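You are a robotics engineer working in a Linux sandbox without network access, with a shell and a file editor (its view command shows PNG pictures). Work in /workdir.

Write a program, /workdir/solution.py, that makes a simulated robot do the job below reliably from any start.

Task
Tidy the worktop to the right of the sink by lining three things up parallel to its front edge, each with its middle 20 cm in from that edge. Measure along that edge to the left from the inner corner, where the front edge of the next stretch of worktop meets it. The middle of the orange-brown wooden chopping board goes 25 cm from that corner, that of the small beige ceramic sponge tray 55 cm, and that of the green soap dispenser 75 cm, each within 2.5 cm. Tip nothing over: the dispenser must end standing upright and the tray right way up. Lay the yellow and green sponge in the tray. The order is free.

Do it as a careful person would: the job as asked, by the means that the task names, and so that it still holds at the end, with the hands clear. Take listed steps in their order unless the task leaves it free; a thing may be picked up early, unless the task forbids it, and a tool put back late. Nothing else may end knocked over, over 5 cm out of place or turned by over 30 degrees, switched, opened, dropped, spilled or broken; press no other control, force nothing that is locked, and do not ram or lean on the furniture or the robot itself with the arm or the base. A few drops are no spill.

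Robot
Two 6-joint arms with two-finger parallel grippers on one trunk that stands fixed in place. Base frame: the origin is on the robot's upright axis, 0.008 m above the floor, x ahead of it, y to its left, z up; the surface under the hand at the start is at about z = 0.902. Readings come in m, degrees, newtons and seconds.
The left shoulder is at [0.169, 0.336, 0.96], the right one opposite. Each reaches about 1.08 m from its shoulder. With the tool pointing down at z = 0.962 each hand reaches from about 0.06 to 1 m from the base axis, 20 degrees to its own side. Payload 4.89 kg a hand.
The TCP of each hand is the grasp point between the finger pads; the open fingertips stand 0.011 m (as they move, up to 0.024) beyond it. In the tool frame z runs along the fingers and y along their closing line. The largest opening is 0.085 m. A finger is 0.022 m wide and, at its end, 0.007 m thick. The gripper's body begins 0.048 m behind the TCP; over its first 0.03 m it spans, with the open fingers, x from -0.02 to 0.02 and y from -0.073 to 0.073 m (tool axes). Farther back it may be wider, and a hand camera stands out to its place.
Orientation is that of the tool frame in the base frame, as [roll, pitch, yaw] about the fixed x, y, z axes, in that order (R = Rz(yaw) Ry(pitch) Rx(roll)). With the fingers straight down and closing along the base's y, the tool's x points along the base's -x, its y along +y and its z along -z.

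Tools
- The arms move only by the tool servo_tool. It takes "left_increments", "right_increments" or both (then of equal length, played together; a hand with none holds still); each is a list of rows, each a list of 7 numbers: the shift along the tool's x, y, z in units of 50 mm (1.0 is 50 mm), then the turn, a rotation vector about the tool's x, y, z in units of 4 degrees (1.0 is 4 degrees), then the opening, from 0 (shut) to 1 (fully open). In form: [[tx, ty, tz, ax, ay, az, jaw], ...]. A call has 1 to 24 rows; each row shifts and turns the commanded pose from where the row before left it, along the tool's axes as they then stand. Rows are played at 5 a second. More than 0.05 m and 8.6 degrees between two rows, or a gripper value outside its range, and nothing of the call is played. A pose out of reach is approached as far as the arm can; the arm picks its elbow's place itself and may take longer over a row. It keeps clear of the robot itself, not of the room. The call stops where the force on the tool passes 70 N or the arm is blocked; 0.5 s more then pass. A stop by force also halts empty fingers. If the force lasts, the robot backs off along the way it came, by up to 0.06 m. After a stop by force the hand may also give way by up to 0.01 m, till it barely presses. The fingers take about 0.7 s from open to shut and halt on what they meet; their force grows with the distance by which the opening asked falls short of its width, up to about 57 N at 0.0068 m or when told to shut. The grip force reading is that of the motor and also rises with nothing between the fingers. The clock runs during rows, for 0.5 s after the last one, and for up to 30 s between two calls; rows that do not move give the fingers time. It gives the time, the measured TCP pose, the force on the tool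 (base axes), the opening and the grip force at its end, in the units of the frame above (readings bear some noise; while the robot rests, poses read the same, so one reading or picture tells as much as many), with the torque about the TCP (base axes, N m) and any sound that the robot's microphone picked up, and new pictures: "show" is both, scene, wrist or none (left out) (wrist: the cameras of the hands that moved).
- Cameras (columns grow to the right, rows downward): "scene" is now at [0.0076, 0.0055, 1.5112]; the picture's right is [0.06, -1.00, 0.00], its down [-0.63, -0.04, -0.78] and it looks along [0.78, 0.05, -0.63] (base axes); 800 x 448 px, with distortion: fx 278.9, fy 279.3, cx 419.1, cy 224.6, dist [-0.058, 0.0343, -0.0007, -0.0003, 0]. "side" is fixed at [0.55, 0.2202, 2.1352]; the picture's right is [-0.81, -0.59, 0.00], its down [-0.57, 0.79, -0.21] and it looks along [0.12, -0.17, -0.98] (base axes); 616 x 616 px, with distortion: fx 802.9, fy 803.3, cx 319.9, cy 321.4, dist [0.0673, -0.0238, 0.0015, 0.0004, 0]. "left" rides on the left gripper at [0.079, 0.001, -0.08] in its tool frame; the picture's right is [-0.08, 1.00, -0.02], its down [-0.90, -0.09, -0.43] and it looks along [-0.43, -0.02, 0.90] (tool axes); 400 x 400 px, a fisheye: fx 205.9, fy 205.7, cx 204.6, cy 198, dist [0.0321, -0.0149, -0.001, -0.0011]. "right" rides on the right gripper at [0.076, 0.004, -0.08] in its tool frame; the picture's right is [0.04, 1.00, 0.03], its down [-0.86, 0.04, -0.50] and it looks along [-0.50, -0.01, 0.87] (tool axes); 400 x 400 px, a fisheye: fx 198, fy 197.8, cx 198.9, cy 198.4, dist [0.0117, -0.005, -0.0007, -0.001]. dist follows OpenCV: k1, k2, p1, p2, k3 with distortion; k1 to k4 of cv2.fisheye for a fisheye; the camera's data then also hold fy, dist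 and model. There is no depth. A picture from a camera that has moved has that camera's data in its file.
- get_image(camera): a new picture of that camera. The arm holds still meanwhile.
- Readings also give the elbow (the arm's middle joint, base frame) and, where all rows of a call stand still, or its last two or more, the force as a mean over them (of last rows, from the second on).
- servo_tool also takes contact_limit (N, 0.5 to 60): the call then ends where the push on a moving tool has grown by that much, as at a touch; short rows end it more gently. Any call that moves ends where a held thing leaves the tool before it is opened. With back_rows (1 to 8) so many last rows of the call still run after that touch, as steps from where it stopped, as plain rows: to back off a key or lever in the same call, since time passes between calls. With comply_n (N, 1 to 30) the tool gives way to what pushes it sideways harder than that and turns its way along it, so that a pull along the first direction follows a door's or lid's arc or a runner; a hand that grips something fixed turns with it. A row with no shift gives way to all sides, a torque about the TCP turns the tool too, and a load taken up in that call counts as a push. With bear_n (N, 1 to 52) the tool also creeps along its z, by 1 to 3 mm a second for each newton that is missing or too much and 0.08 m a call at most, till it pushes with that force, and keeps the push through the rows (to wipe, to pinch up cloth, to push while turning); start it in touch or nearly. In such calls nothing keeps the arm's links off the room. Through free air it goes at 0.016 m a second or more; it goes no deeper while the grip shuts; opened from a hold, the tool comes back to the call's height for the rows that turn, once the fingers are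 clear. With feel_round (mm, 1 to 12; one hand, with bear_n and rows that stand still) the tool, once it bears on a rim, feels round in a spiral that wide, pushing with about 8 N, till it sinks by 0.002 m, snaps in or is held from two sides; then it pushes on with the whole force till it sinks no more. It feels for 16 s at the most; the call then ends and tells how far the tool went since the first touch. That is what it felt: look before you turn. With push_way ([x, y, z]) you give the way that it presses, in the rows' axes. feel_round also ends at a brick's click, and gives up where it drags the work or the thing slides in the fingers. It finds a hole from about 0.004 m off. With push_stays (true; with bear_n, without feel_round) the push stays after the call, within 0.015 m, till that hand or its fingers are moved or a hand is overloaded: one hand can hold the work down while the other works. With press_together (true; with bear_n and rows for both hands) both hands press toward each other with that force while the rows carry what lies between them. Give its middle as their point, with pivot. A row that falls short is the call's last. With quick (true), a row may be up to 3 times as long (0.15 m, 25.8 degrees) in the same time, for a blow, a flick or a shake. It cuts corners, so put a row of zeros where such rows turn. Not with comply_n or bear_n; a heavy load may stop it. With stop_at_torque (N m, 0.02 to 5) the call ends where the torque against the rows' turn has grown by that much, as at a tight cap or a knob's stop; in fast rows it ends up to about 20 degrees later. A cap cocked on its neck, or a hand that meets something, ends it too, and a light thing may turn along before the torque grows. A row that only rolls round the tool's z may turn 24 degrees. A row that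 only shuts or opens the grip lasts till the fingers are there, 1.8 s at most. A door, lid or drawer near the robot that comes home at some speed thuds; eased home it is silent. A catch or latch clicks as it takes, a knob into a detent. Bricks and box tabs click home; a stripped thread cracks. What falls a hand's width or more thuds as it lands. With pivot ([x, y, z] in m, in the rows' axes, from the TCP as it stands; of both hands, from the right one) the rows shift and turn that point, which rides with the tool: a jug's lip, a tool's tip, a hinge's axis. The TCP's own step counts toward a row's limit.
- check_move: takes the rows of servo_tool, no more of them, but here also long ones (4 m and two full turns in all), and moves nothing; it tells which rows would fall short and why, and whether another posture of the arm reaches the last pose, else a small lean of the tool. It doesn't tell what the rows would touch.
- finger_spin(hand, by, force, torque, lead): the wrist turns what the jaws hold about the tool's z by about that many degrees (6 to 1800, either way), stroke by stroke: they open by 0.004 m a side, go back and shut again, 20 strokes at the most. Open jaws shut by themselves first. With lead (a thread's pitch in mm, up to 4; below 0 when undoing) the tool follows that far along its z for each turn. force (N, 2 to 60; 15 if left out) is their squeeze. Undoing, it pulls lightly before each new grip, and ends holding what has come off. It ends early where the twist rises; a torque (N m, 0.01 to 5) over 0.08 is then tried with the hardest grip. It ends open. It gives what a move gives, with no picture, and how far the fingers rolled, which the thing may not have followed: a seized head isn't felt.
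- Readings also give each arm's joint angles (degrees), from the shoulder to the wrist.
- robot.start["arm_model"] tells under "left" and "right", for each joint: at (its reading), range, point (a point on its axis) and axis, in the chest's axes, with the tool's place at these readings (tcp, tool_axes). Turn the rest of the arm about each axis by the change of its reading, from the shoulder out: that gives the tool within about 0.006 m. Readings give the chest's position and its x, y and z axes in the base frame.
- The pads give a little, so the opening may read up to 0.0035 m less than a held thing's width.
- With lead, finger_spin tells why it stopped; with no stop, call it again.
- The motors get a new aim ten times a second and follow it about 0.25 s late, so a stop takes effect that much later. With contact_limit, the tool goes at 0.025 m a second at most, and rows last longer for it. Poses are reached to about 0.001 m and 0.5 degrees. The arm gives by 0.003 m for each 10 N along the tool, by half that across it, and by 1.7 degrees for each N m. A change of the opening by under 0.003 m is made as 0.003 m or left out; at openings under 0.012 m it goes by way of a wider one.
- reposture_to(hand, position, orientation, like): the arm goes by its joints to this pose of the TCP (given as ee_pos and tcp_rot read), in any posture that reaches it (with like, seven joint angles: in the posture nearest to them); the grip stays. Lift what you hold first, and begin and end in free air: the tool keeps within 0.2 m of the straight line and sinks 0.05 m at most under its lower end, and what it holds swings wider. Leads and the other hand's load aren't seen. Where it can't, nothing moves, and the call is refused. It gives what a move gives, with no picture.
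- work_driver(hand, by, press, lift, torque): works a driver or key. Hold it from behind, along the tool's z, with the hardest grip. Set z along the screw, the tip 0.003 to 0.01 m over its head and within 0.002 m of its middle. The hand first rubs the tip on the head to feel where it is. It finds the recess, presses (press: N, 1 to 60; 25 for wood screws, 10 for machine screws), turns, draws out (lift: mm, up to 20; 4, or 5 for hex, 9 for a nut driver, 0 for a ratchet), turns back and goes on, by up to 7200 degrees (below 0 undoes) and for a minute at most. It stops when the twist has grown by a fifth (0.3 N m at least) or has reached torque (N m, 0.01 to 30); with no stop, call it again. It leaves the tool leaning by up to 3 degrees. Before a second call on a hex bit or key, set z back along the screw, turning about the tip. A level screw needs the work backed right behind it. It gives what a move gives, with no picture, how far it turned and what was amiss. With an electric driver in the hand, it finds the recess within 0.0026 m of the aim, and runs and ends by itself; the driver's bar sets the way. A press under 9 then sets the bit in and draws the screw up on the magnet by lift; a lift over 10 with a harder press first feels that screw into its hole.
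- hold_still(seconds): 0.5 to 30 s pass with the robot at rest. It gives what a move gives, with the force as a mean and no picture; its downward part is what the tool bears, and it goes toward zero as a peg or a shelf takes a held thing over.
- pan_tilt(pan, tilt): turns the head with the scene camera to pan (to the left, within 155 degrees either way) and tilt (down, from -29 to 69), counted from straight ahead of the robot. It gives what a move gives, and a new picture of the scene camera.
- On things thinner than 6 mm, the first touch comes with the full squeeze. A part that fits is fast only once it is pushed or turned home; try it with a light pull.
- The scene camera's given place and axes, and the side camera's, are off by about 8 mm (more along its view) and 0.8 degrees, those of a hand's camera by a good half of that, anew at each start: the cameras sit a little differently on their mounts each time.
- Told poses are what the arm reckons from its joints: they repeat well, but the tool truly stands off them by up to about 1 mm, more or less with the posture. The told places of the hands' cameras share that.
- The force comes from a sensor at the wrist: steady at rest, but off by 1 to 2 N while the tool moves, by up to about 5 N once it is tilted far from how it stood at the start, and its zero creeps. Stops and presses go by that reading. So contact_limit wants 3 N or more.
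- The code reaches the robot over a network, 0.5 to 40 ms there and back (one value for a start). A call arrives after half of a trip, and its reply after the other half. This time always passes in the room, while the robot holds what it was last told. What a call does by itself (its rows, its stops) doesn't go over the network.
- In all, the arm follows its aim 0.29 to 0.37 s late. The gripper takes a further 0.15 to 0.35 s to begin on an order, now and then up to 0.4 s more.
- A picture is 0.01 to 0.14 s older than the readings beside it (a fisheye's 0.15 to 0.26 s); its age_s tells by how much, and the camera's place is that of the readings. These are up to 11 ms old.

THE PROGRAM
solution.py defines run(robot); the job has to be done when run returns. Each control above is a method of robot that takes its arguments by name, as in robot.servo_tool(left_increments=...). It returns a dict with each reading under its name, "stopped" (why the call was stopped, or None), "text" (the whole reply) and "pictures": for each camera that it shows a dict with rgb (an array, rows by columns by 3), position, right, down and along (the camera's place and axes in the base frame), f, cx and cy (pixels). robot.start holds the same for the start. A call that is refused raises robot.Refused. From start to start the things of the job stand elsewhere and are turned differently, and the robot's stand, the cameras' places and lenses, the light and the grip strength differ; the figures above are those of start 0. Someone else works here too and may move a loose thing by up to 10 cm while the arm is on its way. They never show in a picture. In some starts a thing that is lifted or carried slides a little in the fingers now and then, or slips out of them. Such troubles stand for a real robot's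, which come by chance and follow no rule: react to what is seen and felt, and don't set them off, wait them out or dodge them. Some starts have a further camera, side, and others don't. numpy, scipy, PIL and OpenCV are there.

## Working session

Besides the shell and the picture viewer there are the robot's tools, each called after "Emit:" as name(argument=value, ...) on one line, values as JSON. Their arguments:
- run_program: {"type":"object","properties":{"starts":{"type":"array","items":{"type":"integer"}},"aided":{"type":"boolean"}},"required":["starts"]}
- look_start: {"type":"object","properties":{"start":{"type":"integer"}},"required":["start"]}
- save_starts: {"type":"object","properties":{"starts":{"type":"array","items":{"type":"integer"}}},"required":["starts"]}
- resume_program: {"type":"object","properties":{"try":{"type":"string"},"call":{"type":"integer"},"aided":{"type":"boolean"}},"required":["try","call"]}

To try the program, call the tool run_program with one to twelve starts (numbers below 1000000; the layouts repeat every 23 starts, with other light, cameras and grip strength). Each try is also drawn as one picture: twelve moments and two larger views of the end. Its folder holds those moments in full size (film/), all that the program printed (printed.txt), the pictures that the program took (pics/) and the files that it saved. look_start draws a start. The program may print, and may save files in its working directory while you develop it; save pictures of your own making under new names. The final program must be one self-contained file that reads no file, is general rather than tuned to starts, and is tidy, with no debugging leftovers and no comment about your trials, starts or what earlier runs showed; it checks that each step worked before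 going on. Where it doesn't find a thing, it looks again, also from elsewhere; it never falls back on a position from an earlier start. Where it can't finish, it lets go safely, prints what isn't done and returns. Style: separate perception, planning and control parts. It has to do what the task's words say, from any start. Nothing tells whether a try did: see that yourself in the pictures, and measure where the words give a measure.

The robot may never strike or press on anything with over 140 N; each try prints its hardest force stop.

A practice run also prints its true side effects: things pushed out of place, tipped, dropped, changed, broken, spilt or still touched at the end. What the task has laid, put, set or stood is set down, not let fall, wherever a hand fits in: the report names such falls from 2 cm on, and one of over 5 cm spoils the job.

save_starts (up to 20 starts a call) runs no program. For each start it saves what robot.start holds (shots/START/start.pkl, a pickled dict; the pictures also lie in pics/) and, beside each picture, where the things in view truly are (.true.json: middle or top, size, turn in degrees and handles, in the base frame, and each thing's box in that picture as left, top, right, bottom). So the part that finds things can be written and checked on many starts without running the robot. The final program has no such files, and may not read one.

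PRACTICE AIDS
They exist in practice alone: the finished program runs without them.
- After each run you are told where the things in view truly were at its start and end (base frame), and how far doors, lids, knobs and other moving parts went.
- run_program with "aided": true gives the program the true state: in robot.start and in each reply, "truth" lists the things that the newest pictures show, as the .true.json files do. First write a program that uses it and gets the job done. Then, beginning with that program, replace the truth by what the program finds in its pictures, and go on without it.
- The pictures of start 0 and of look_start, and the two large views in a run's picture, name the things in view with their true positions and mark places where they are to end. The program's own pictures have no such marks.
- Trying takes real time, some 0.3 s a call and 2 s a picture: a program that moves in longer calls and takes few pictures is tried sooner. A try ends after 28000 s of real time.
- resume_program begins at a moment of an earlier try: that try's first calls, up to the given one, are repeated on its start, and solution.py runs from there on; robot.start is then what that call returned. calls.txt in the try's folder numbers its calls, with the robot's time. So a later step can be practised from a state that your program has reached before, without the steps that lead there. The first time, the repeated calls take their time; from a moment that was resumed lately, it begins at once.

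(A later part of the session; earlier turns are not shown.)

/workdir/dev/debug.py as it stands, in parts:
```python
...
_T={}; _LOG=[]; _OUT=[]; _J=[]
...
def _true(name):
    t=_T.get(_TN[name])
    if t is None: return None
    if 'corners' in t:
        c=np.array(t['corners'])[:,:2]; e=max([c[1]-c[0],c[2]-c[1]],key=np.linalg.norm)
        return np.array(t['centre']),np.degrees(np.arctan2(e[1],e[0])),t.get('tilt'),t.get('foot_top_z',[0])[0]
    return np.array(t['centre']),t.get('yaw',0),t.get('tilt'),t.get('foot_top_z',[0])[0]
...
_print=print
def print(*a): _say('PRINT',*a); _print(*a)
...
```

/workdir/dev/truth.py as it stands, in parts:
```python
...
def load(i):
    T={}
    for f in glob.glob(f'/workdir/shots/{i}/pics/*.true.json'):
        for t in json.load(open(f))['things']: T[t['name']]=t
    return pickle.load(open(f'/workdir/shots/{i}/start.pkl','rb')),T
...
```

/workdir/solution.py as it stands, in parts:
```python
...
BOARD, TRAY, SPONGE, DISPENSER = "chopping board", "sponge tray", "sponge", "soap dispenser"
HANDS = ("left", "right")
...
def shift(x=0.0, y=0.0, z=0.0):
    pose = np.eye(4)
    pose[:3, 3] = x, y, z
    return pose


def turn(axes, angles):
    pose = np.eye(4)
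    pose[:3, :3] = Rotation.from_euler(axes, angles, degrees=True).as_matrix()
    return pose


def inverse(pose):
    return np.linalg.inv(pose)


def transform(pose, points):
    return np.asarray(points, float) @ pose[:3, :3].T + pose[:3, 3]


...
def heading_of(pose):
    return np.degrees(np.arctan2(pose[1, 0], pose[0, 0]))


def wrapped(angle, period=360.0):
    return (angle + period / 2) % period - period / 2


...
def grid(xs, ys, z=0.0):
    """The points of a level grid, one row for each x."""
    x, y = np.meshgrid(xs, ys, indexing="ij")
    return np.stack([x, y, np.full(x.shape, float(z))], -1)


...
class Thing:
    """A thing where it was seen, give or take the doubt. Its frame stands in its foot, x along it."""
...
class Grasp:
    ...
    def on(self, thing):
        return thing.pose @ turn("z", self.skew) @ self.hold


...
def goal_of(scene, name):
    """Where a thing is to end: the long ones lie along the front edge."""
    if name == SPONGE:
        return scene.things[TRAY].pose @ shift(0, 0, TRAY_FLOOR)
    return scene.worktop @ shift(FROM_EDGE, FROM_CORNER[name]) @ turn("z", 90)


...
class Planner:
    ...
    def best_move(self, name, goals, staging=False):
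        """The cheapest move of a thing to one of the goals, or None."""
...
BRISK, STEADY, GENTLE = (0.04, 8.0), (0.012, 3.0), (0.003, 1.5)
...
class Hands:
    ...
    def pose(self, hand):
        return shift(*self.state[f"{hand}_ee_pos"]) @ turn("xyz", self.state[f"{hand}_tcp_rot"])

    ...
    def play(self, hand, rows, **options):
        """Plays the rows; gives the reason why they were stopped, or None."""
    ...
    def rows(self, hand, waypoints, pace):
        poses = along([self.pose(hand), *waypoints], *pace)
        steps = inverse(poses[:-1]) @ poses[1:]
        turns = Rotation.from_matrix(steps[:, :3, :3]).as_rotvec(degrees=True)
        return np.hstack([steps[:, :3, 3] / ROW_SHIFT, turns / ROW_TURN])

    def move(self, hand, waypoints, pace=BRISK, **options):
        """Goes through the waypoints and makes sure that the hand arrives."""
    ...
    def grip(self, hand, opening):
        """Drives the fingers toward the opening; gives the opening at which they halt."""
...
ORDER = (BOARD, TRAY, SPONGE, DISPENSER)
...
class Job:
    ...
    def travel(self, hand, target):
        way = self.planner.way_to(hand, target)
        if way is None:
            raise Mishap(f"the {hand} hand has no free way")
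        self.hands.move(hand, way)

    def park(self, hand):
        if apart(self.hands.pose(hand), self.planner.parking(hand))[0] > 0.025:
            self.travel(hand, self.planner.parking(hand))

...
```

```bash
cd /workdir; cat > dev/sec.py <<'EOF'
import sys,re
run,name,n=sys.argv[1],sys.argv[2],int(sys.argv[3]); skip=int(sys.argv[4]) if len(sys.argv)>4 else 0
L=open(run+'/debug.txt').read().splitlines(); on=False; out=[]
short={'sponge':'onge','sponge tray':'tray','soap dispenser':'nser','chopping board':'oard'}[name]
for l in L:
    if 'PLAN' in l: on=bool(re.search('PLAN %s (left|right)'%name,l))
    if on and not ("'contact_limit': 5" in l and 'stopped' not in l):
        l=re.sub(r' (?!%s)(oard|tray|onge|nser)\([^)]*\)'%short,'',l); l=re.sub(r' M \[[^\]]*\]','',l); l=re.sub(r'stopped in (row \d+) \(\w+ hand\): the (\w+ \w+).*',r'STOP \1 \2',l); out.append(l.replace('    servo',' s').replace('contact_limit','cl'))
print(run); print('\n'.join(out[skip:skip+n]))
EOF
for s in 9 11 12 19; do python dev/sec.py runs/007_start$s sponge 21; done;  python dev/sec.py runs/007_start22 sponge 40
```

```text
runs/007_start9
137.2 PLAN sponge right c0.8 g0.0 skew0 lift0.040 rough0 0.1s
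146.0 s r 1 {} h0.1619 F [-0.2, -0.2, 0.9] w 0.072 0.2 
148.4 #23 r onge(u0.352 v0.476 d4 s1.02 e[-1  0]/-1 tNone)
153.3 #24 r onge(u0.353 v0.476 d3 s1.02 e[-1  1]/-0 tNone)
156.6 #25 r onge(u0.353 v0.475 d3 s1.02 e[-2  1]/-0 tNone)
159.6 #26 r onge(u0.353 v0.476 d2 s1.03 e[-1  1]/-0 tNone)
159.6 s r 1 {} h0.0341 F [-0.7, -0.4, 3.7] w 0.0369 4.9 
161.5 s r 14 {} h0.0726 F [-0.3, -0.5, 0.0] w 0.0364 3.4 
166.1 #27 held [-3.3 -1.  -3.8] [-1.2 -3.7 -2.7] true centre [ 0.  -0.3  6.4] tilt None foot -0.913
166.1 s r 24 {} h0.0724 F [-0.5, -0.1, 0.3] w 0.0364 3.7 
171.8 s r 5 {} h0.0725 F [-0.3, -0.8, 0.8] w 0.0364 3.5 
174.5 #28 held [0. 0. 0.] [0. 0. 0.] true centre [0.8 0.3 6.3] tilt None foot -0.913
174.5 s r 11 {'cl': 4.0} h0.0420 F [-0.5, -0.1, 2.1] w 0.0364 4.3 
177.6 s r 1 {} h0.0420 F [-0.4, -0.2, 1.0] w 0.0556 0.1 
178.9 s r 1 {} h0.0524 F [-0.2, -0.4, 0.6] w 0.0556 0.0 
179.8 s r 1 {} h0.0525 F [-0.2, -0.3, 0.2] w 0.0723 0.1 
184.8 #29 r
188.6 s r 1 {} h0.2803 F [-0.1, -0.1, 0.4] w 0.0853 0.1 
190.9 #30 r
198.0 s l 1 {} h0.2787 F [0.4, 1.1, 0.1] w 0.0853 0.0 
200.7 #31 l
runs/007_start11
179.5 PLAN sponge left c4.0 g1.1 skew0 lift0.040 rough1 0.9s
184.9 s l 1 {} h0.1257 F [-0.9, -0.9, 2.4] w 0.0847 0.0 
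187.6 #31 l onge(u0.458 v0.536 d5 s1.03 e[1 2]/-0 tNone)
192.3 #32 l onge(u0.458 v0.535 d4 s1.03 e[-1  1]/0 tNone)
195.4 #33 l onge(u0.458 v0.535 d2 s1.03 e[0 2]/0 tNone)
198.4 #34 l onge(u0.458 v0.535 d2 s1.03 e[0 1]/0 tNone)
198.4 s l 1 {} h0.0320 F [-1.8, -0.3, 5.1] w 0.0377 4.7 
200.4 s l 14 {} h0.0703 F [-1.0, -0.6, 1.2] w 0.0372 3.7 
204.9 #35 held [0. 0. 0.] [ 0. -0.  0.] true centre [-3.6  0.9  7.6] tilt None foot -0.908
204.9 s l 24 {} h0.0703 F [-0.8, -0.9, 1.5] w 0.0372 3.7 
210.5 s l 3 {} h0.0698 F [-0.7, -0.8, 1.5] w 0.0372 3.7 
212.8 #36 held [0. 0. 0.] [ 0. -0.  0.] true centre [-3.4  1.   7.8] tilt None foot -0.908
212.8 s l 10 {'cl': 4.0} h0.0405 F [-0.8, -1.3, 2.3] w 0.0372 2.9 
215.6 s l 1 {} h0.0406 F [-1.2, -1.4, 2.5] w 0.0552 0.0 
216.9 s l 1 {} h0.0511 F [-0.8, -0.9, 2.0] w 0.0552 0.1 
217.8 s l 1 {} h0.0515 F [-0.8, -1.0, 1.6] w 0.0852 0.1 
222.7 #37 l onge(u0.692 v0.390 d6 s1.03 e[0 2]/1 tNone)
222.7 PLAN sponge left c0.7 g0.0 skew180 lift0.040 rough0 0.1s
228.5 s l 1 {} h0.1625 F [0.0, -0.4, -0.2] w 0.0725 0.0 
230.8 #38 l onge(u0.690 v0.389 d6 s1.03 e[-1  0]/1 tNone)
235.6 #39 l onge(u0.690 v0.389 d4 s1.03 e[-1  0]/1 tNone)
runs/007_start12
132.7 PLAN sponge right c1.8 g0.0 skew180 lift0.040 rough0 0.7s
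141.6 s r 1 {} h0.1615 F [0.0, 0.7, 0.0] w 0.0724 0.0 
144.3 #23 r onge(u0.406 v0.486 d7 s1.01 e[ 2 -2]/-0 tNone)
149.1 #24 r onge(u0.410 v0.485 d3 s1.03 e[1 1]/0 tNone)
152.2 #25 r onge(u0.410 v0.485 d3 s1.03 e[1 1]/-0 tNone)
155.2 #26 r onge(u0.408 v0.485 d3 s1.03 e[1 0]/0 tNone)
155.2 s r 1 {} h0.0332 F [0.2, -0.2, 2.8] w 0.0401 4.7 
156.8 s r 1 {} h0.0332 F [-0.2, -0.1, 2.9] w 0.0401 4.4 
157.6 s r 14 {} h0.0723 F [-0.5, -0.5, -0.6] w 0.0394 3.3 
162.0 #27 held [-2.9  1.  -0.2] [ 0.4 -1.8  0. ] true centre [ 0.3 -0.7  8.8] tilt None foot -0.914
162.0 s r 24 {} h0.0721 F [-0.6, 0.0, 0.0] w 0.0394 3.1 
167.6 s r 4 {} h0.0718 F [0.3, -0.1, 0.0] w 0.0394 3.2 
170.0 #28 held [-3.8  1.   1.6] [0.5 3.8 1.3] true centre [ 0.3 -0.3  9.2] tilt None foot -0.914
170.0 s r 10 {'cl': 4.0} h0.0421 F [0.2, 0.4, -0.1] w 0.0394 4.2 
172.8 s r 1 {} h0.0422 F [-1.0, 0.2, 0.4] w 0.0558 0.1 
174.0 s r 1 {} h0.0527 F [-0.7, 0.3, -0.3] w 0.0558 0.0 
174.8 s r 1 {} h0.0527 F [-0.4, 0.4, 0.1] w 0.0724 0.1 
179.7 #29 r
183.2 s r 1 {} h0.2799 F [-0.5, 0.3, -0.4] w 0.0853 0.1 
185.4 #30 r
192.2 s l 1 {} h0.2806 F [-0.5, 0.3, -0.2] w 0.0847 0.0 
runs/007_start19
126.3 PLAN sponge right c1.2 g0.1 skew0 lift0.040 rough0 0.1s
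136.7 s r 1 {} h0.1585 F [0.1, -0.2, 0.0] w 0.0723 0.0 
138.9 #23 r onge(u0.688 v0.565 d6 s1.01 e[ 2 -1]/-1 tNone)
143.8 #24 r onge(u0.688 v0.564 d4 s1.01 e[ 1 -1]/-1 tNone)
147.0 #25 r onge(u0.690 v0.566 d3 s1.02 e[3 0]/-1 tNone)
150.2 #26 r onge(u0.690 v0.566 d3 s1.02 e[3 0]/-1 tNone)
150.2 s r 1 {} h0.0338 F [-0.3, -0.3, 2.7] w 0.0392 4.4 
152.0 s r 14 {} h0.0731 F [0.4, 0.1, -0.4] w 0.0392 3.2 
156.4 #27 held [-3.5  0.7 -1.4] [-0.3  2.1 -1.8] true centre [-2.7  0.3  9.9] tilt None foot -0.909
156.4 s r 24 {} h0.0746 F [1.1, 0.1, 0.0] w 0.0392 3.5 
162.0 s r 9 {} h0.0751 F [0.9, 0.0, 0.1] w 0.0392 3.0 
165.5 #28 held [0. 0. 0.] [ 0. -0.  0.] true centre [-2.4  0.5  9.1] tilt None foot -0.909
165.5 s r 11 {'cl': 4.0} h0.0434 F [0.5, -0.4, 0.4] w 0.0392 3.3 
168.5 s r 1 {} h0.0433 F [0.3, -0.3, 0.5] w 0.0552 0.0 
169.8 s r 1 {} h0.0539 F [1.0, 0.1, 0.2] w 0.0552 0.1 
170.6 s r 1 {} h0.0539 F [0.8, 0.1, 0.1] w 0.072 0.0 
175.6 #29 r
180.1 s r 1 {} h0.2798 F [0.3, -0.1, 0.1] w 0.0851 0.2 
182.4 #30 r onge(u0.529 v0.198 d11 s1.00 e[1 0]/0 tNone)
runs/007_start22
138.7 PLAN sponge left c1.1 g0.0 skew0 lift0.040 rough0 0.2s
144.6 s l 1 {} h0.1620 F [0.6, -1.0, 0.7] w 0.072 0.0 
147.1 #27 l onge(u0.549 v0.499 d5 s1.02 e[ 1 -1]/-0 tNone)
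152.0 #28 l onge(u0.550 v0.499 d3 s1.02 e[1 0]/-0 tNone)
155.3 #29 l onge(u0.550 v0.497 d3 s1.02 e[0 0]/0 tNone)
158.4 #30 l onge(u0.550 v0.497 d2 s1.02 e[0 0]/0 tNone)
158.4 s l 1 {} h0.0340 F [0.6, -0.6, 3.5] w 0.0384 4.2 
160.0 s l 14 {} h0.0728 F [0.5, -0.8, 0.3] w 0.0384 2.9 
164.5 #31 held [ 1.5  6.8 -8. ] [ -1.6 -26.9   2.3] true centre [-0.8 -0.3  7. ] tilt None foot -0.902
164.5 s l 24 {} h0.0728 F [0.4, -0.9, 0.6] w 0.0384 2.8 
170.2 s l 2 {} h0.0726 F [0.2, -0.2, 0.4] w 0.0384 3.4 
172.3 #32 held [-3.7  2.3 -2.1] [0.9 1.3 3.3] true centre [-0.9 -0.3  7.2] tilt None foot -0.902
172.3 s l 11 {'cl': 4.0} h0.0417 F [0.6, -0.8, 1.8] w 0.0384 3.6 
175.3 s l 1 {} h0.0417 F [0.5, -0.9, 1.1] w 0.0557 0.3 
176.6 s l 1 {} h0.0531 F [0.6, -0.8, 0.1] w 0.0552 0.0 
177.4 s l 1 {} h0.0531 F [0.6, -0.6, 0.2] w 0.0725 0.1 
182.3 #33 l
191.4 #34 r onge(u0.738 v0.119 d6 s0.99 e[ 4 -2]/-1 tNone)
191.4 PLAN sponge left c0.6 g0.0 skew180 lift0.040 rough0 0.2s
199.6 #35 l onge(u0.740 v0.115 d5 s1.01 e[0 0]/-1 tNone)
204.2 #36 l onge(u0.739 v0.116 d3 s1.01 e[ 1 -1]/-1 tNone)
207.5 #37 l onge(u0.739 v0.116 d3 s1.01 e[ 1 -1]/-0 tNone)
210.6 #38 l onge(u0.740 v0.114 d3 s1.01 e[-1 -1]/-2 tNone)
210.6 s l 1 {} h0.0333 F [0.5, -0.6, 4.2] w 0.0361 4.5 
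212.9 s l 14 {} h0.0721 F [0.6, -0.6, 0.4] w 0.0361 3.8 
217.3 #39 held [-2.6  1.  -3. ] [-0.5  1.2  1.1] true centre [-0.1  0.4  7.5] tilt None foot -0.902
217.3 s l 18 {} h0.0726 F [0.2, -0.5, 1.0] w 0.0361 3.6 
222.7 #40 held [-3.2  0.8 -2.3] [-0.9  1.  -0.2] true centre [-0.3  0.5  7.2] tilt None foot -0.902
222.7 s l 11 {'cl': 4.0} h0.0419 F [0.0, -0.8, 1.9] w 0.0361 3.6 
225.7 s l 1 {} h0.0419 F [0.4, -0.7, 1.0] w 0.0552 0.3 
227.0 s l 1 {} h0.0524 F [0.2, -1.1, 0.6] w 0.0552 0.1 
227.8 s l 1 {} h0.0524 F [-0.2, -1.0, 0.6] w 0.072 0.3 
232.9 #41 l onge(u0.548 v0.197 d6 s1.01 e[-2 -1]/0 tNone)
```

```bash
cd /workdir && cat > dev/mm.py <<'EOF'
import pickle,sys,cv2,numpy as np
cols=int(sys.argv[1]); sc=float(sys.argv[2]); ims=[]
for a in sys.argv[3:]:
    run,ids=a.split(':'); L=pickle.load(open('/workdir/runs/'+run+'/log.pkl','rb'))
    for i in map(int,ids.split(',')):
        im=cv2.resize(L[i]['pic']['rgb'][::-1,::-1,::-1].copy(),None,fx=sc,fy=sc,interpolation=cv2.INTER_AREA if sc<1 else cv2.INTER_CUBIC)
        cv2.putText(im,f"{run[4:]} #{i}",(5,15),0,0.5,(0,255,255),1); ims.append(im)
while len(ims)%cols: ims.append(np.zeros_like(ims[0]))
cv2.imwrite('/workdir/dev/m.png',np.vstack([np.hstack(ims[i:i+cols]) for i in range(0,len(ims),cols)]))
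EOF
python dev/mm.py 4 1 007_start9:28,29 007_start12:28,29 007_start19:28,29 007_start22:32,33
```

```text
(no output)
```

View /workdir/dev/m.png

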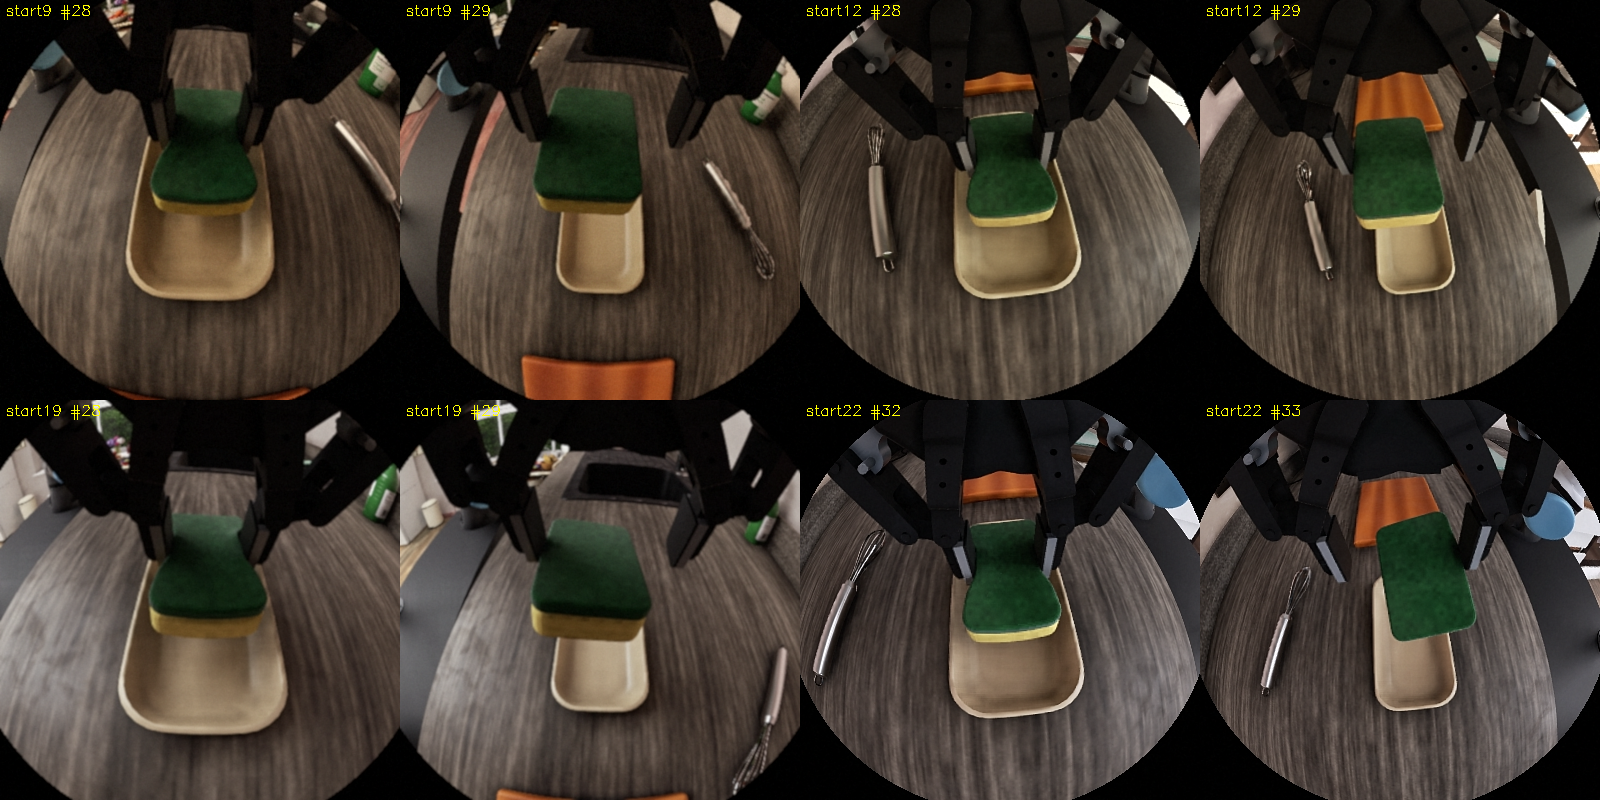

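```bash
cd /workdir && cat > dev/truthjob.py <<'EOF'

def truth_job(robot):
    job=Job(robot); w=_T['sink worktop']; job.scene.worktop=shift(*w['top'])@turn('z',w['yaw']+90)@shift(-0.15,-0.54)
    for h in HANDS: job.park(h)
    robot.get_image(camera='scene'); sync(job)
    w=_T.get('whisk')
    if w:
        P=shift(*w['centre'][:2],job.scene.worktop[2,3])@turn('z',w['yaw'])
        job.scene.clutter=cKDTree(transform(P,np.vstack([grid(np.arange(-.11,.111,.006),np.arange(-.018,.019,.006),z).reshape(-1,3) for z in (.008,.018,.028)])))
    return job
def sync(job):
    for n in ORDER:
        t=_true(n)
        if t:
            yaw=t[1]
            if n in job.scene.things: o=heading_of(job.scene.things[n].pose); yaw=o+(0 if n==DISPENSER else wrapped(yaw-o,180))
            job.scene.things[n]=Thing(n,shift(*t[0][:2],job.scene.worktop[2,3])@turn('z',yaw),1.0,0.002)
EOF
cat > dev/e4.py <<'EOF'
def _run(robot):
    job=truth_job(robot); H=job.hands; z0=job.scene.worktop[2,3]
    m=job.planner.best_move(SPONGE,[job.scene.things[SPONGE].pose@turn('z',a) for a in (0,180)]); h=m.hand
    job.travel(h,m.grasp.on(job.scene.things[SPONGE])@shift(0,0,-0.04)); H.grip(h,0.072)
    def height():
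        robot.get_image(camera=h); return (_true(SPONGE)[0][2]-z0-0.013)*1000
    out=[]
    for sq,dz in [(0.046,0),(0.046,-0.007),(0.043,0),(0.043,-0.007),(0.043,0.005),(0.038,-0.007),(0.038,0.005),(0.038,0)]:
        sync(job); aim=shift(0,0,dz)@m.grasp.on(job.scene.things[SPONGE])
        H.move(h,[shift(0,0,0.025)@aim,aim],STEADY); w=H.grip(h,sq); gf=H.state[h+'_gripper_force']
        H.move(h,[shift(0,0,0.02)@aim],STEADY); H.state=robot.hold_still(seconds=3); a=height()
        H.move(h,[shift(0,0,0.004)@aim],STEADY); H.grip(h,0.055); H.move(h,[shift(0,0,0.015)@aim],STEADY); H.grip(h,0.072); H.move(h,[shift(0,0,0.035)@aim],STEADY); b=height()
        s='%d/%d: w%.1f f%.1f held %.0f free %.0f'%(sq*1000,dz*1000,w*1000,gf,a,b)
        if b>4:
            H.move(h,[aim],STEADY); H.grip(h,0.085); H.move(h,[shift(0,0,0.035)@aim],STEADY); b=height(); s+=' STUCK open %.0f'%b
            if b>4:
                H.move(h,[shift(0,0,-0.008-dz)@aim],STEADY); H.move(h,[shift(0,0,0.035)@aim],BRISK); b=height(); s+=' deep %.0f'%b
            H.grip(h,0.072)
        out.append(s)
        if b>4: break
    _print(' | '.join(out))
EOF
cat src/*.py dev/debug.py dev/truthjob.py dev/e4.py > solution.py; python dev/sec.py runs/007_start11 "sponge tray" 50; for s in 2 8 22; do grep -B4 -A3 "elsewhere" runs/007_start$s/debug.txt | grep -v servo | cut -c1-150; done
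```

```text
runs/007_start11
 84.6 PLAN sponge tray left c0.5 g0.0 skew0 lift0.012 rough0 0.3s
 92.6 s l 1 {} h0.1574 F [0.0, -1.4, 0.6] w 0.0281 0.0 
 95.5 #15 l tray(u0.758 v0.366 d4 s1.00 e[0 0]/0 t0)
100.2 #16 l tray(u0.660 v0.357 d7 s0.99 e[ 6 -2]/3 t0)
100.2 PRINT Starting again with the sponge tray: it lies elsewhere now
103.5 #17 l tray(u0.660 v0.352 d7 s1.01 e[ 1 -2]/1 t0)
103.5 PLAN sponge tray right c0.5 g0.0 skew0 lift0.012 rough0 0.2s
112.7 s r 1 {} h0.1597 F [0.8, 0.2, 1.5] w 0.0281 0.0 
115.6 #18 r tray(u0.662 v0.351 d4 s1.00 e[0 0]/0 t0)
120.5 #19 r tray(u0.662 v0.351 d4 s0.99 e[0 0]/-0 t0)
123.8 #20 r tray(u0.662 v0.351 d4 s0.99 e[0 0]/-0 t0)
126.8 #21 r tray(u0.662 v0.351 d4 s0.99 e[0 0]/-0 t0)
126.8 s r 1 {} h0.0332 F [0.8, 0.0, 1.4] w 0.0036 46.6 
128.5 s r 1 {} h0.0332 F [0.4, -0.2, 0.7] w 0.0036 46.7 
129.3 s r 5 {} h0.0453 F [0.7, -0.5, -1.9] w 0.0036 45.9 
132.0 #22 held [-0.8  0.3  3.9] [ 3.1  0.2 -0.2] true centre [-0.3 -1.5 12.8] tilt 0 foot 0.011
132.0 s r 16 {} h0.0455 F [1.7, 0.3, 1.0] w 0.0 37.4 STOP row 9 held thing
134.5 PRINT Starting again with the sponge tray: STOP row 9 held thing
134.5 s r 6 {'cl': 4.0} h0.0302 F [0.9, 0.0, 0.5] w 0.0 37.6 
136.4 s r 1 {} h0.0303 F [0.9, -0.3, 0.5] w 0.0281 0.0 
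141.9 #23 r tray(u0.629 v0.298 d5 s0.96 e[-7  1]/-1 t0)
141.9 PLAN sponge tray left c0.5 g0.0 skew0 lift0.012 rough0 0.2s
152.1 #24 l tray(u0.622 v0.302 d4 s0.96 e[-3 -5]/-0 t0)
157.0 #25 l tray(u0.622 v0.300 d4 s0.95 e[-5 -5]/0 t0)
160.3 #26 l tray(u0.621 v0.300 d4 s0.94 e[-5 -6]/-0 t0)
163.6 #27 l tray(u0.620 v0.299 d4 s0.92 e[-6 -8]/-0 t0)
163.6 s l 1 {} h0.0447 F [0.0, -0.6, 1.1] w 0.0041 45.8 
165.4 s l 1 {} h0.0447 F [0.1, -0.6, 0.9] w 0.0041 46.9 
166.2 s l 5 {} h0.0571 F [0.1, -0.9, -2.6] w 0.0036 46.4 
168.9 #28 held [-8.7  1.   2.5] [ 5.5 19.  -5.8] true centre [ 4.8 -5.8  1.1] tilt 0 foot 0.010
168.9 s l 12 {} h0.0460 F [0.6, -0.4, -1.9] w 0.0036 46.1 
173.1 #29 held [ 4.5 -0.8 -6.4] [2.3 0.2 0.3] true centre [ 5.5 -5.4  1.2] tilt 0 foot -0.001
173.1 s l 5 {'cl': 4.0} h0.0449 F [0.1, -0.5, -1.2] w 0.0036 46.8 STOP row 3 force on
174.3 s l 1 {} h0.0450 F [-0.4, -0.8, 0.5] w 0.0281 0.1 
179.5 #30 l tray(u0.554 v0.207 d4 s0.99 e[ 1 -1]/1 t0)
 42.1 PLAN chopping board right c0.3 g0.0 skew0 lift0.000 rough0 0.2s
 58.4 #9 r oard(u0.543 v0.202 d3 s1.00 e[0 0]/-0 t0) tray(u0.722 v0.389 d5 s1.01 e[0 0]/-0 t0) onge(u0.359 v0.525 d11 s1.00 e[ 0 -1]/0 tNone)
 63.6 #10 r oard(u0.589 v0.169 d2 s0.99 e[1 0]/-0 t0) tray(u0.722 v0.389 d5 s1.01 e[0 0]/-0 t0)
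 63.6 PRINT Starting again with the chopping board: it lies elsewhere now
 67.0 #11 r oard(u0.589 v0.168 d3 s0.99 e[0 0]/-0 t0) tray(u0.722 v0.389 d5 s1.01 e[0 0]/-0 t0) onge(u0.359 v0.525 d11 s1.00 e[ 0 -1]/0 tNone)
 67.0 PLAN chopping board right c0.3 g0.0 skew0 lift0.000 rough0 0.2s
 70.0 #12 r oard(u0.589 v0.167 d3 s1.00 e[0 0]/0 t0) tray(u0.722 v0.389 d5 s1.01 e[0 0]/-0 t0) onge(u0.359 v0.525 d11 s1.00 e[ 0 -1]/0 tNone)
 88.4 #15 r tray(u0.782 v0.332 d4 s0.99 e[-1  0]/-0 t0) onge(u0.563 v0.563 d10 s1.00 e[1 2]/-0 tNone) nser(u0.860 v0.549 d7 s0.99 e[-4  3]/0 t0)
 93.4 #16 r tray(u0.841 v0.418 d8 s0.98 e[3 2]/-0 t0) nser(u0.860 v0.549 d7 s0.99 e[-4  3]/0 t0)
 93.4 PRINT Starting again with the sponge tray: it lies elsewhere now
 96.7 #17 r tray(u0.838 v0.414 d7 s1.00 e[0 0]/-0 t0) onge(u0.563 v0.563 d10 s1.00 e[1 2]/-0 tNone) nser(u0.860 v0.549 d7 s0.99 e[-4  3]/0 t0)
 96.7 PLAN sponge tray right c0.5 g0.0 skew0 lift0.012 rough0 0.2s
106.0 #18 r tray(u0.839 v0.415 d4 s0.99 e[1 1]/-0 t0) nser(u0.858 v0.549 d6 s0.94 e[-4  2]/0 t0)
 98.3 #17 l tray(u0.809 v0.343 d4 s0.99 e[0 1]/-0 t0) nser(u0.853 v0.561 d7 s0.98 e[-5 -1]/0 t0)
101.6 #18 l tray(u0.820 v0.275 d3 s0.99 e[0 0]/-1 t0) nser(u0.853 v0.561 d7 s0.98 e[-5 -1]/0 t0)
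101.6 PRINT Starting again with the sponge tray: it lies elsewhere now
105.5 #19 l tray(u0.820 v0.275 d3 s0.99 e[0 0]/-1 t0) nser(u0.853 v0.561 d7 s0.98 e[-5 -1]/0 t0)
105.5 PLAN sponge tray left c0.5 g0.0 skew0 lift0.012 rough0 0.2s
108.6 #20 l tray(u0.820 v0.276 d4 s0.99 e[1 0]/-1 t0)
```

Emit:
run_program(starts=[9,12,22,21,14,19], aided=true)

```text
start 9: the program ran to its end; ended at 129 s after 103 calls; force stops 0; side effects: none; picture: runs/008_start9/film.png
truly, at the start (base frame, m): soap dispenser middle [0.881, 0.126, 0.996], turned -30.0 degrees; sink worktop top [0.467, -0.084, 0.913], turned -96.0 degrees; wooden chopping board middle [0.42, -0.126, 0.921], turned -76.0 degrees; sponge tray middle [0.843, -0.042, 0.926], turned -92.0 degrees; sponge middle [0.775, -0.308, 0.926]; whisk middle [0.718, -0.105, 0.927], turned -72.0 degrees
truly, at the end (base frame, m): soap dispenser middle [0.881, 0.126, 0.996], turned -30.0 degrees; sink worktop top [0.467, -0.084, 0.913], turned -96.0 degrees; wooden chopping board middle [0.42, -0.126, 0.921], turned -76.0 degrees; sponge tray middle [0.843, -0.042, 0.926], turned -92.0 degrees; sponge middle [0.775, -0.315, 0.926]; whisk middle [0.718, -0.105, 0.927], turned -72.0 degrees; worktop socket left switch middle [0.902, -0.487, 1.14], turned to 10.0 degrees (shut -10.0, open 10.0); worktop socket right switch middle [0.9, -0.509, 1.14], turned to 10.0 degrees (shut -10.0, open 10.0)
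truly, parts that move: worktop socket left switch turns from -10 (shut) to 10 (open) degrees: 10 at the start, 10 to 10 on the way, 10 at the end; worktop socket right switch turns from -10 (shut) to 10 (open) degrees: 10 at the start, 10 to 10 on the way, 10 at the end
46/0: w44.7 f3.2 held 16 free 0 | 46/-7: w45.5 f3.9 held 18 free 22 STUCK open 0 | 43/0: w42.9 f3.6 held 15 free 33 STUCK open 0 | 43/-7: w43.9 f4.0 held 17 free 0 | 43/5: w43.7 f3.5 held 14 free 0 | 38/-7: w38.0 f5.2 held 17 free 0 | 38/5: w38.7 f3.9 held 13 free 0 | 38/0: w38.7 f4.4 held 13 free 0

start 12: the program ran to its end; ended at 130 s after 109 calls; force stops 0; side effects: none; picture: runs/008_start12/film.png
truly, at the start (base frame, m): soap dispenser middle [0.9, 0.194, 0.998], turned 86.0 degrees; sink worktop top [0.453, -0.033, 0.915], turned -90.0 degrees; wooden chopping board middle [0.447, -0.162, 0.923], turned -70.0 degrees; sponge tray middle [0.786, 0.021, 0.928], turned -86.0 degrees; sponge middle [0.79, -0.167, 0.928]; whisk middle [0.652, -0.061, 0.929], turned -71.0 degrees; soap dispenser pump middle [0.899, 0.184, 1.103], slid to -0.0 (shut 0.0, open 0.013); worktop socket left switch middle [0.93, -0.386, 1.142], turned to 10.0 degrees (shut -10.0, open 10.0)
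truly, at the end (base frame, m): soap dispenser middle [0.9, 0.194, 0.998], turned 86.0 degrees; sink worktop top [0.453, -0.033, 0.915], turned -90.0 degrees; wooden chopping board middle [0.447, -0.162, 0.923], turned -70.0 degrees; sponge tray middle [0.786, 0.021, 0.928], turned -86.0 degrees; sponge middle [0.779, -0.188, 0.928]; whisk middle [0.652, -0.061, 0.929], turned -71.0 degrees; worktop socket left switch middle [0.93, -0.386, 1.142], turned to 10.0 degrees (shut -10.0, open 10.0); worktop socket right switch middle [0.93, -0.408, 1.142], turned to 10.0 degrees (shut -10.0, open 10.0); soap dispenser pump middle [0.899, 0.184, 1.103], slid to -0.0 (shut 0.0, open 0.013); mixer tap spout middle [0.787, 0.762, 1.176], turned to 42.0 degrees (shut 0.0, open 60.0)
truly, parts that move: soap dispenser pump slides from 0 (shut) to 13 (open) mm: -0 at the start, -0 to -0 on the way, -0 at the end; worktop socket left switch turns from -10 (shut) to 10 (open) degrees: 10 at the start, 10 to 10 on the way, 10 at the end; mixer tap spout turns from 0 (shut) to 60 (open) degrees: 42 at the start, 42 to 42 on the way, 42 at the end; worktop socket right switch turns from -10 (shut) to 10 (open) degrees: 10 at the start, 10 to 10 on the way, 10 at the end
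46/0: w47.3 f3.1 held 17 free 31 STUCK open 0 | 46/-7: w47.6 f3.1 held 18 free 27 STUCK open 0 | 43/0: w44.5 f3.6 held 16 free 0 | 43/-7: w44.9 f3.9 held 18 free 0 | 43/5: w43.9 f3.1 held 15 free 0 | 38/-7: w40.1 f5.8 held 16 free 0 | 38/5: w38.8 f4.2 held 12 free 0 | 38/0: w39.1 f4.3 held 13 free 32 STUCK open 0

start 22: the program ran to its end; ended at 136 s after 111 calls; force stops 0; side effects: none; picture: runs/008_start22/film.png
truly, at the start (base frame, m): soap dispenser middle [0.794, 0.26, 0.986], turned 35.0 degrees; sink worktop top [0.39, -0.068, 0.902], turned -88.0 degrees; wooden chopping board middle [0.394, -0.191, 0.911], turned -68.0 degrees; sponge tray middle [0.573, 0.206, 0.915], turned -84.0 degrees; sponge middle [0.737, -0.046, 0.915]; soap dispenser pump middle [0.786, 0.255, 1.091], slid to -0.0 (shut 0.0, open 0.013); whisk middle [0.629, -0.077, 0.917], turned -100.0 degrees; worktop socket left switch middle [0.877, -0.406, 1.13], turned to 10.0 degrees (shut -10.0, open 10.0); worktop socket right switch middle [0.878, -0.428, 1.13], turned to 10.0 degrees (shut -10.0, open 10.0)
truly, at the end (base frame, m): soap dispenser middle [0.794, 0.26, 0.986], turned 35.0 degrees; sink worktop top [0.39, -0.068, 0.902], turned -88.0 degrees; wooden chopping board middle [0.394, -0.191, 0.911], turned -68.0 degrees; sponge tray middle [0.573, 0.206, 0.915], turned -84.0 degrees; sponge middle [0.753, -0.023, 0.915]; whisk middle [0.629, -0.077, 0.917], turned -100.0 degrees; soap dispenser pump middle [0.786, 0.255, 1.091], slid to -0.0 (shut 0.0, open 0.013); worktop socket left switch middle [0.877, -0.406, 1.13], turned to 10.0 degrees (shut -10.0, open 10.0); worktop socket right switch middle [0.878, -0.428, 1.13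], turned to 10.0 degrees (shut -10.0, open 10.0)
truly, parts that move: soap dispenser pump slides from 0 (shut) to 13 (open) mm: -0 at the start, -0 to -0 on the way, -0 at the end; worktop socket left switch turns from -10 (shut) to 10 (open) degrees: 10 at the start, 10 to 10 on the way, 10 at the end; worktop socket right switch turns from -10 (shut) to 10 (open) degrees: 10 at the start, 10 to 10 on the way, 10 at the end; mixer tap spout turns from 0 (shut) to 60 (open) degrees: 42 at the start, 42 to 42 on the way, 42 at the end; tap lever turns from 0 (shut) to 40 (open) degrees: 0 at the start, 0 to 0 on the way, 0 at the end
46/0: w44.4 f3.3 held 16 free 31 STUCK open 0 | 46/-7: w44.9 f3.4 held 18 free 0 | 43/0: w43.2 f3.2 held 16 free 0 | 43/-7: w43.7 f4.2 held 18 free 0 | 43/5: w42.3 f3.5 held 15 free 35 STUCK open 34 deep 0 | 38/-7: w37.3 f5.8 held 15 free 0 | 38/5: w37.3 f4.6 held 12 free 0 | 38/0: w38.4 f4.3 held 14 free 33 STUCK open 0

start 21: the program ran to its end; ended at 134 s after 110 calls; force stops 0; side effects: none; picture: runs/008_start21/film.png
truly, at the start (base frame, m): soap dispenser middle [0.855, 0.177, 0.984], turned 49.0 degrees; sink worktop top [0.399, -0.102, 0.901], turned -93.0 degrees; wooden chopping board middle [0.347, -0.221, 0.909], turned -73.0 degrees; sponge tray middle [0.714, 0.139, 0.914], turned -89.0 degrees; sponge middle [0.75, -0.267, 0.914]; whisk middle [0.676, -0.097, 0.915], turned -135.0 degrees; mixer tap spout middle [0.767, 0.677, 1.163], turned to 42.0 degrees (shut 0.0, open 60.0); worktop socket left switch middle [0.859, -0.476, 1.128], turned to 10.0 degrees (shut -10.0, open 10.0); worktop socket right switch middle [0.858, -0.498, 1.128], turned to 10.0 degrees (shut -10.0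, open 10.0)
truly, at the end (base frame, m): soap dispenser middle [0.855, 0.177, 0.984], turned 49.0 degrees; sink worktop top [0.399, -0.102, 0.901], turned -93.0 degrees; wooden chopping board middle [0.347, -0.221, 0.909], turned -73.0 degrees; sponge tray middle [0.714, 0.139, 0.914], turned -89.0 degrees; sponge middle [0.741, -0.26, 0.914]; whisk middle [0.676, -0.097, 0.915], turned -135.0 degrees; worktop socket left switch middle [0.859, -0.476, 1.128], turned to 10.0 degrees (shut -10.0, open 10.0); worktop socket right switch middle [0.858, -0.498, 1.128], turned to 10.0 degrees (shut -10.0, open 10.0); mixer tap spout middle [0.767, 0.677, 1.163], turned to 42.0 degrees (shut 0.0, open 60.0)
truly, parts that move: mixer tap spout turns from 0 (shut) to 60 (open) degrees: 42 at the start, 42 to 42 on the way, 42 at the end; worktop socket left switch turns from -10 (shut) to 10 (open) degrees: 10 at the start, 10 to 10 on the way, 10 at the end; worktop socket right switch turns from -10 (shut) to 10 (open) degrees: 10 at the start, 10 to 10 on the way, 10 at the end
46/0: w46.5 f2.4 held 17 free 0 | 46/-7: w44.7 f4.6 held 17 free 25 STUCK open 0 | 43/0: w41.1 f4.0 held 15 free 31 STUCK open 0 | 43/-7: w42.0 f5.0 held 16 free 0 | 43/5: w43.2 f3.3 held 14 free 0 | 38/-7: w38.7 f5.1 held 16 free 0 | 38/5: w38.4 f3.3 held 12 free 31 STUCK open 34 deep 0 | 38/0: w36.9 f4.6 held 13 free 0

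start 14: the program ran to its end; ended at 134 s after 108 calls; force stops 0; side effects: none; picture: runs/008_start14/film.png
truly, at the start (base frame, m): soap dispenser middle [0.921, 0.185, 0.989], turned 154.0 degrees; sink worktop top [0.524, -0.133, 0.906], turned -93.0 degrees; wooden chopping board middle [0.494, -0.211, 0.914], turned -73.0 degrees; sponge tray middle [0.707, 0.118, 0.919], turned -89.0 degrees; sponge middle [0.816, 0.046, 0.919]; whisk middle [0.731, -0.241, 0.92], turned -39.0 degrees
truly, at the end (base frame, m): soap dispenser middle [0.921, 0.185, 0.989], turned 154.0 degrees; sink worktop top [0.524, -0.133, 0.906], turned -93.0 degrees; wooden chopping board middle [0.494, -0.211, 0.914], turned -73.0 degrees; sponge tray middle [0.707, 0.118, 0.919], turned -89.0 degrees; sponge middle [0.812, 0.086, 0.919]; soap dispenser pump middle [0.93, 0.181, 1.094], slid to -0.0 (shut 0.0, open 0.013); whisk middle [0.731, -0.241, 0.92], turned -39.0 degrees; dish brush middle [0.934, 0.444, 0.928], turned -89.0 degrees
truly, parts that move: soap dispenser pump slides from 0 (shut) to 13 (open) mm: -0 at the start, -0 to -0 on the way, -0 at the end
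46/0: w46.1 f3.0 held 16 free 30 STUCK open 0 | 46/-7: w46.4 f3.7 held 18 free 0 | 43/0: w41.1 f3.9 held 14 free 29 STUCK open 0 | 43/-7: w43.5 f4.6 held 16 free 0 | 43/5: w41.7 f2.9 held 13 free 0 | 38/-7: w37.2 f5.9 held 14 free 23 STUCK open 0 | 38/5: w38.8 f3.4 held 13 free 0 | 38/0: w36.7 f5.0 held 12 free 0

start 19: the program ran to its end; ended at 123 s after 98 calls; force stops 0; side effects: none; picture: runs/008_start19/film.png
truly, at the start (base frame, m): soap dispenser middle [0.865, 0.105, 0.993], turned -167.0 degrees; sink worktop top [0.403, -0.137, 0.91], turned -95.0 degrees; wooden chopping board middle [0.381, -0.244, 0.918], turned -75.0 degrees; sponge tray middle [0.663, 0.093, 0.923], turned -91.0 degrees; sponge middle [0.83, -0.029, 0.923]; whisk middle [0.645, -0.266, 0.924], turned -132.0 degrees; soap dispenser pump middle [0.874, 0.107, 1.098], slid to -0.0 (shut 0.0, open 0.013)
truly, at the end (base frame, m): soap dispenser middle [0.865, 0.105, 0.993], turned -167.0 degrees; sink worktop top [0.403, -0.137, 0.91], turned -95.0 degrees; wooden chopping board middle [0.381, -0.244, 0.918], turned -75.0 degrees; sponge tray middle [0.663, 0.093, 0.923], turned -91.0 degrees; sponge middle [0.819, -0.037, 0.923]; whisk middle [0.645, -0.266, 0.924], turned -132.0 degrees; worktop socket left switch middle [0.846, -0.532, 1.137], turned to 10.0 degrees (shut -10.0, open 10.0); worktop socket right switch middle [0.843, -0.554, 1.137], turned to 10.0 degrees (shut -10.0, open 10.0)
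truly, parts that move: soap dispenser pump slides from 0 (shut) to 13 (open) mm: -0 at the start, -0 to -0 on the way, -0 at the end; mixer tap spout turns from 0 (shut) to 60 (open) degrees: 42 at the start, 42 to 42 on the way, 42 at the end; worktop socket left switch turns from -10 (shut) to 10 (open) degrees: 10 at the start, 10 to 10 on the way, 10 at the end; worktop socket right switch turns from -10 (shut) to 10 (open) degrees: 10 at the start, 10 to 10 on the way, 10 at the end
46/0: w46.7 f3.5 held 16 free 30 STUCK open 0 | 46/-7: w47.2 f3.1 held 18 free 0 | 43/0: w43.5 f3.4 held 14 free 0 | 43/-7: w42.4 f4.0 held 15 free 0 | 43/5: w41.6 f3.0 held 14 free 0 | 38/-7: w38.1 f5.5 held 14 free 0 | 38/5: w38.7 f2.9 held 13 free 0 | 38/0: w38.7 f4.0 held 13 free 0
```

```bash
cd /workdir && cat > dev/e5.py <<'EOF'
def _run(robot):
    job=truth_job(robot); H=job.hands; z0=job.scene.worktop[2,3]; S=job.scene
    m=job.planner.best_move(SPONGE,[goal_of(S,SPONGE)@turn('z',a) for a in (0,180)]); h=m.hand
    job.travel(h,m.grasp.on(S.things[SPONGE])@shift(0,0,-0.03)); H.grip(h,0.072); robot.get_image(camera=h); sync(job)
    aim=m.grasp.on(S.things[SPONGE]); H.move(h,[shift(0,0,0.025)@aim,aim],STEADY); H.grip(h,0.04); H.move(h,[shift(0,0,0.045)@aim]+[p@m.grasp.hold for p in m.route],STEADY)
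    def height():
        robot.get_image(camera=h); sync(job); t=(_true(TRAY)[0][2]-z0-0.013)*1000
        return (_true(SPONGE)[0][2]-z0-0.0175)*1000, t
    height(); out=['pitch %.0f'%np.degrees(np.arccos(-m.grasp.hold[2,2]))]
    def at(x=0,y=0,z=0,a=0):
        g=S.things[TRAY].pose; g=g@turn('z',0 if abs(wrapped(heading_of(g)-heading_of(m.goal)))<90 else 180)
        return g@shift(x/1000,y/1000,0.0045+z/1000)@turn('z',a)@m.grasp.hold
    def go(*p): H.play(h,H.rows(h,p,(0.008,4)))
    def leave():
        go(at(z=13)); H.grip(h,0.07); go(at(z=24)); return height()
    for s in 'ABCD'*4:
        if s=='A': go(at(z=-2)); H.grip(h,0.057)
        if s=='B': go(at(z=-2)); H.grip(h,0.057); go(at(x=12,z=-2),at(x=-8,z=-2),at(z=-2))
        if s=='C': go(at(z=4)); H.grip(h,0.057); go(at(z=-4))
        if s=='D': go(at(z=-4)); H.grip(h,0.055)
        f=H.state[h+'_force'][2]
        b,t=leave(); o=s+('.' if b<4 else '!')+('W' if t>3 else '')
        for r in 'xyx':
            if b<4: break
            go(at(z=12)); H.grip(h,0.057)
            if r=='x': go(at(z=-4),at(x=12,z=-4),at(x=-8,z=-4),at(z=-4))
            else: go(at(z=-2),at(z=-2,a=12),at(z=-2,a=-12),at(z=-2))
            b,t=leave(); o+=r+('.' if b<4 else '!')+('W' if t>3 else '')
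        out.append(o)
        x=(inverse(at()@inverse(m.grasp.hold))@S.things[SPONGE].pose)[0,3]*1000
        go(at(x=x,z=13)); H.grip(h,0.058); go(at(x=x)); H.grip(h,0.04); go(at(z=20)); H.state=robot.hold_still(seconds=1.5)
    _print(' '.join(out))
EOF
cat src/*.py dev/debug.py dev/truthjob.py dev/e5.py > solution.py
```

```text
(no output)
```

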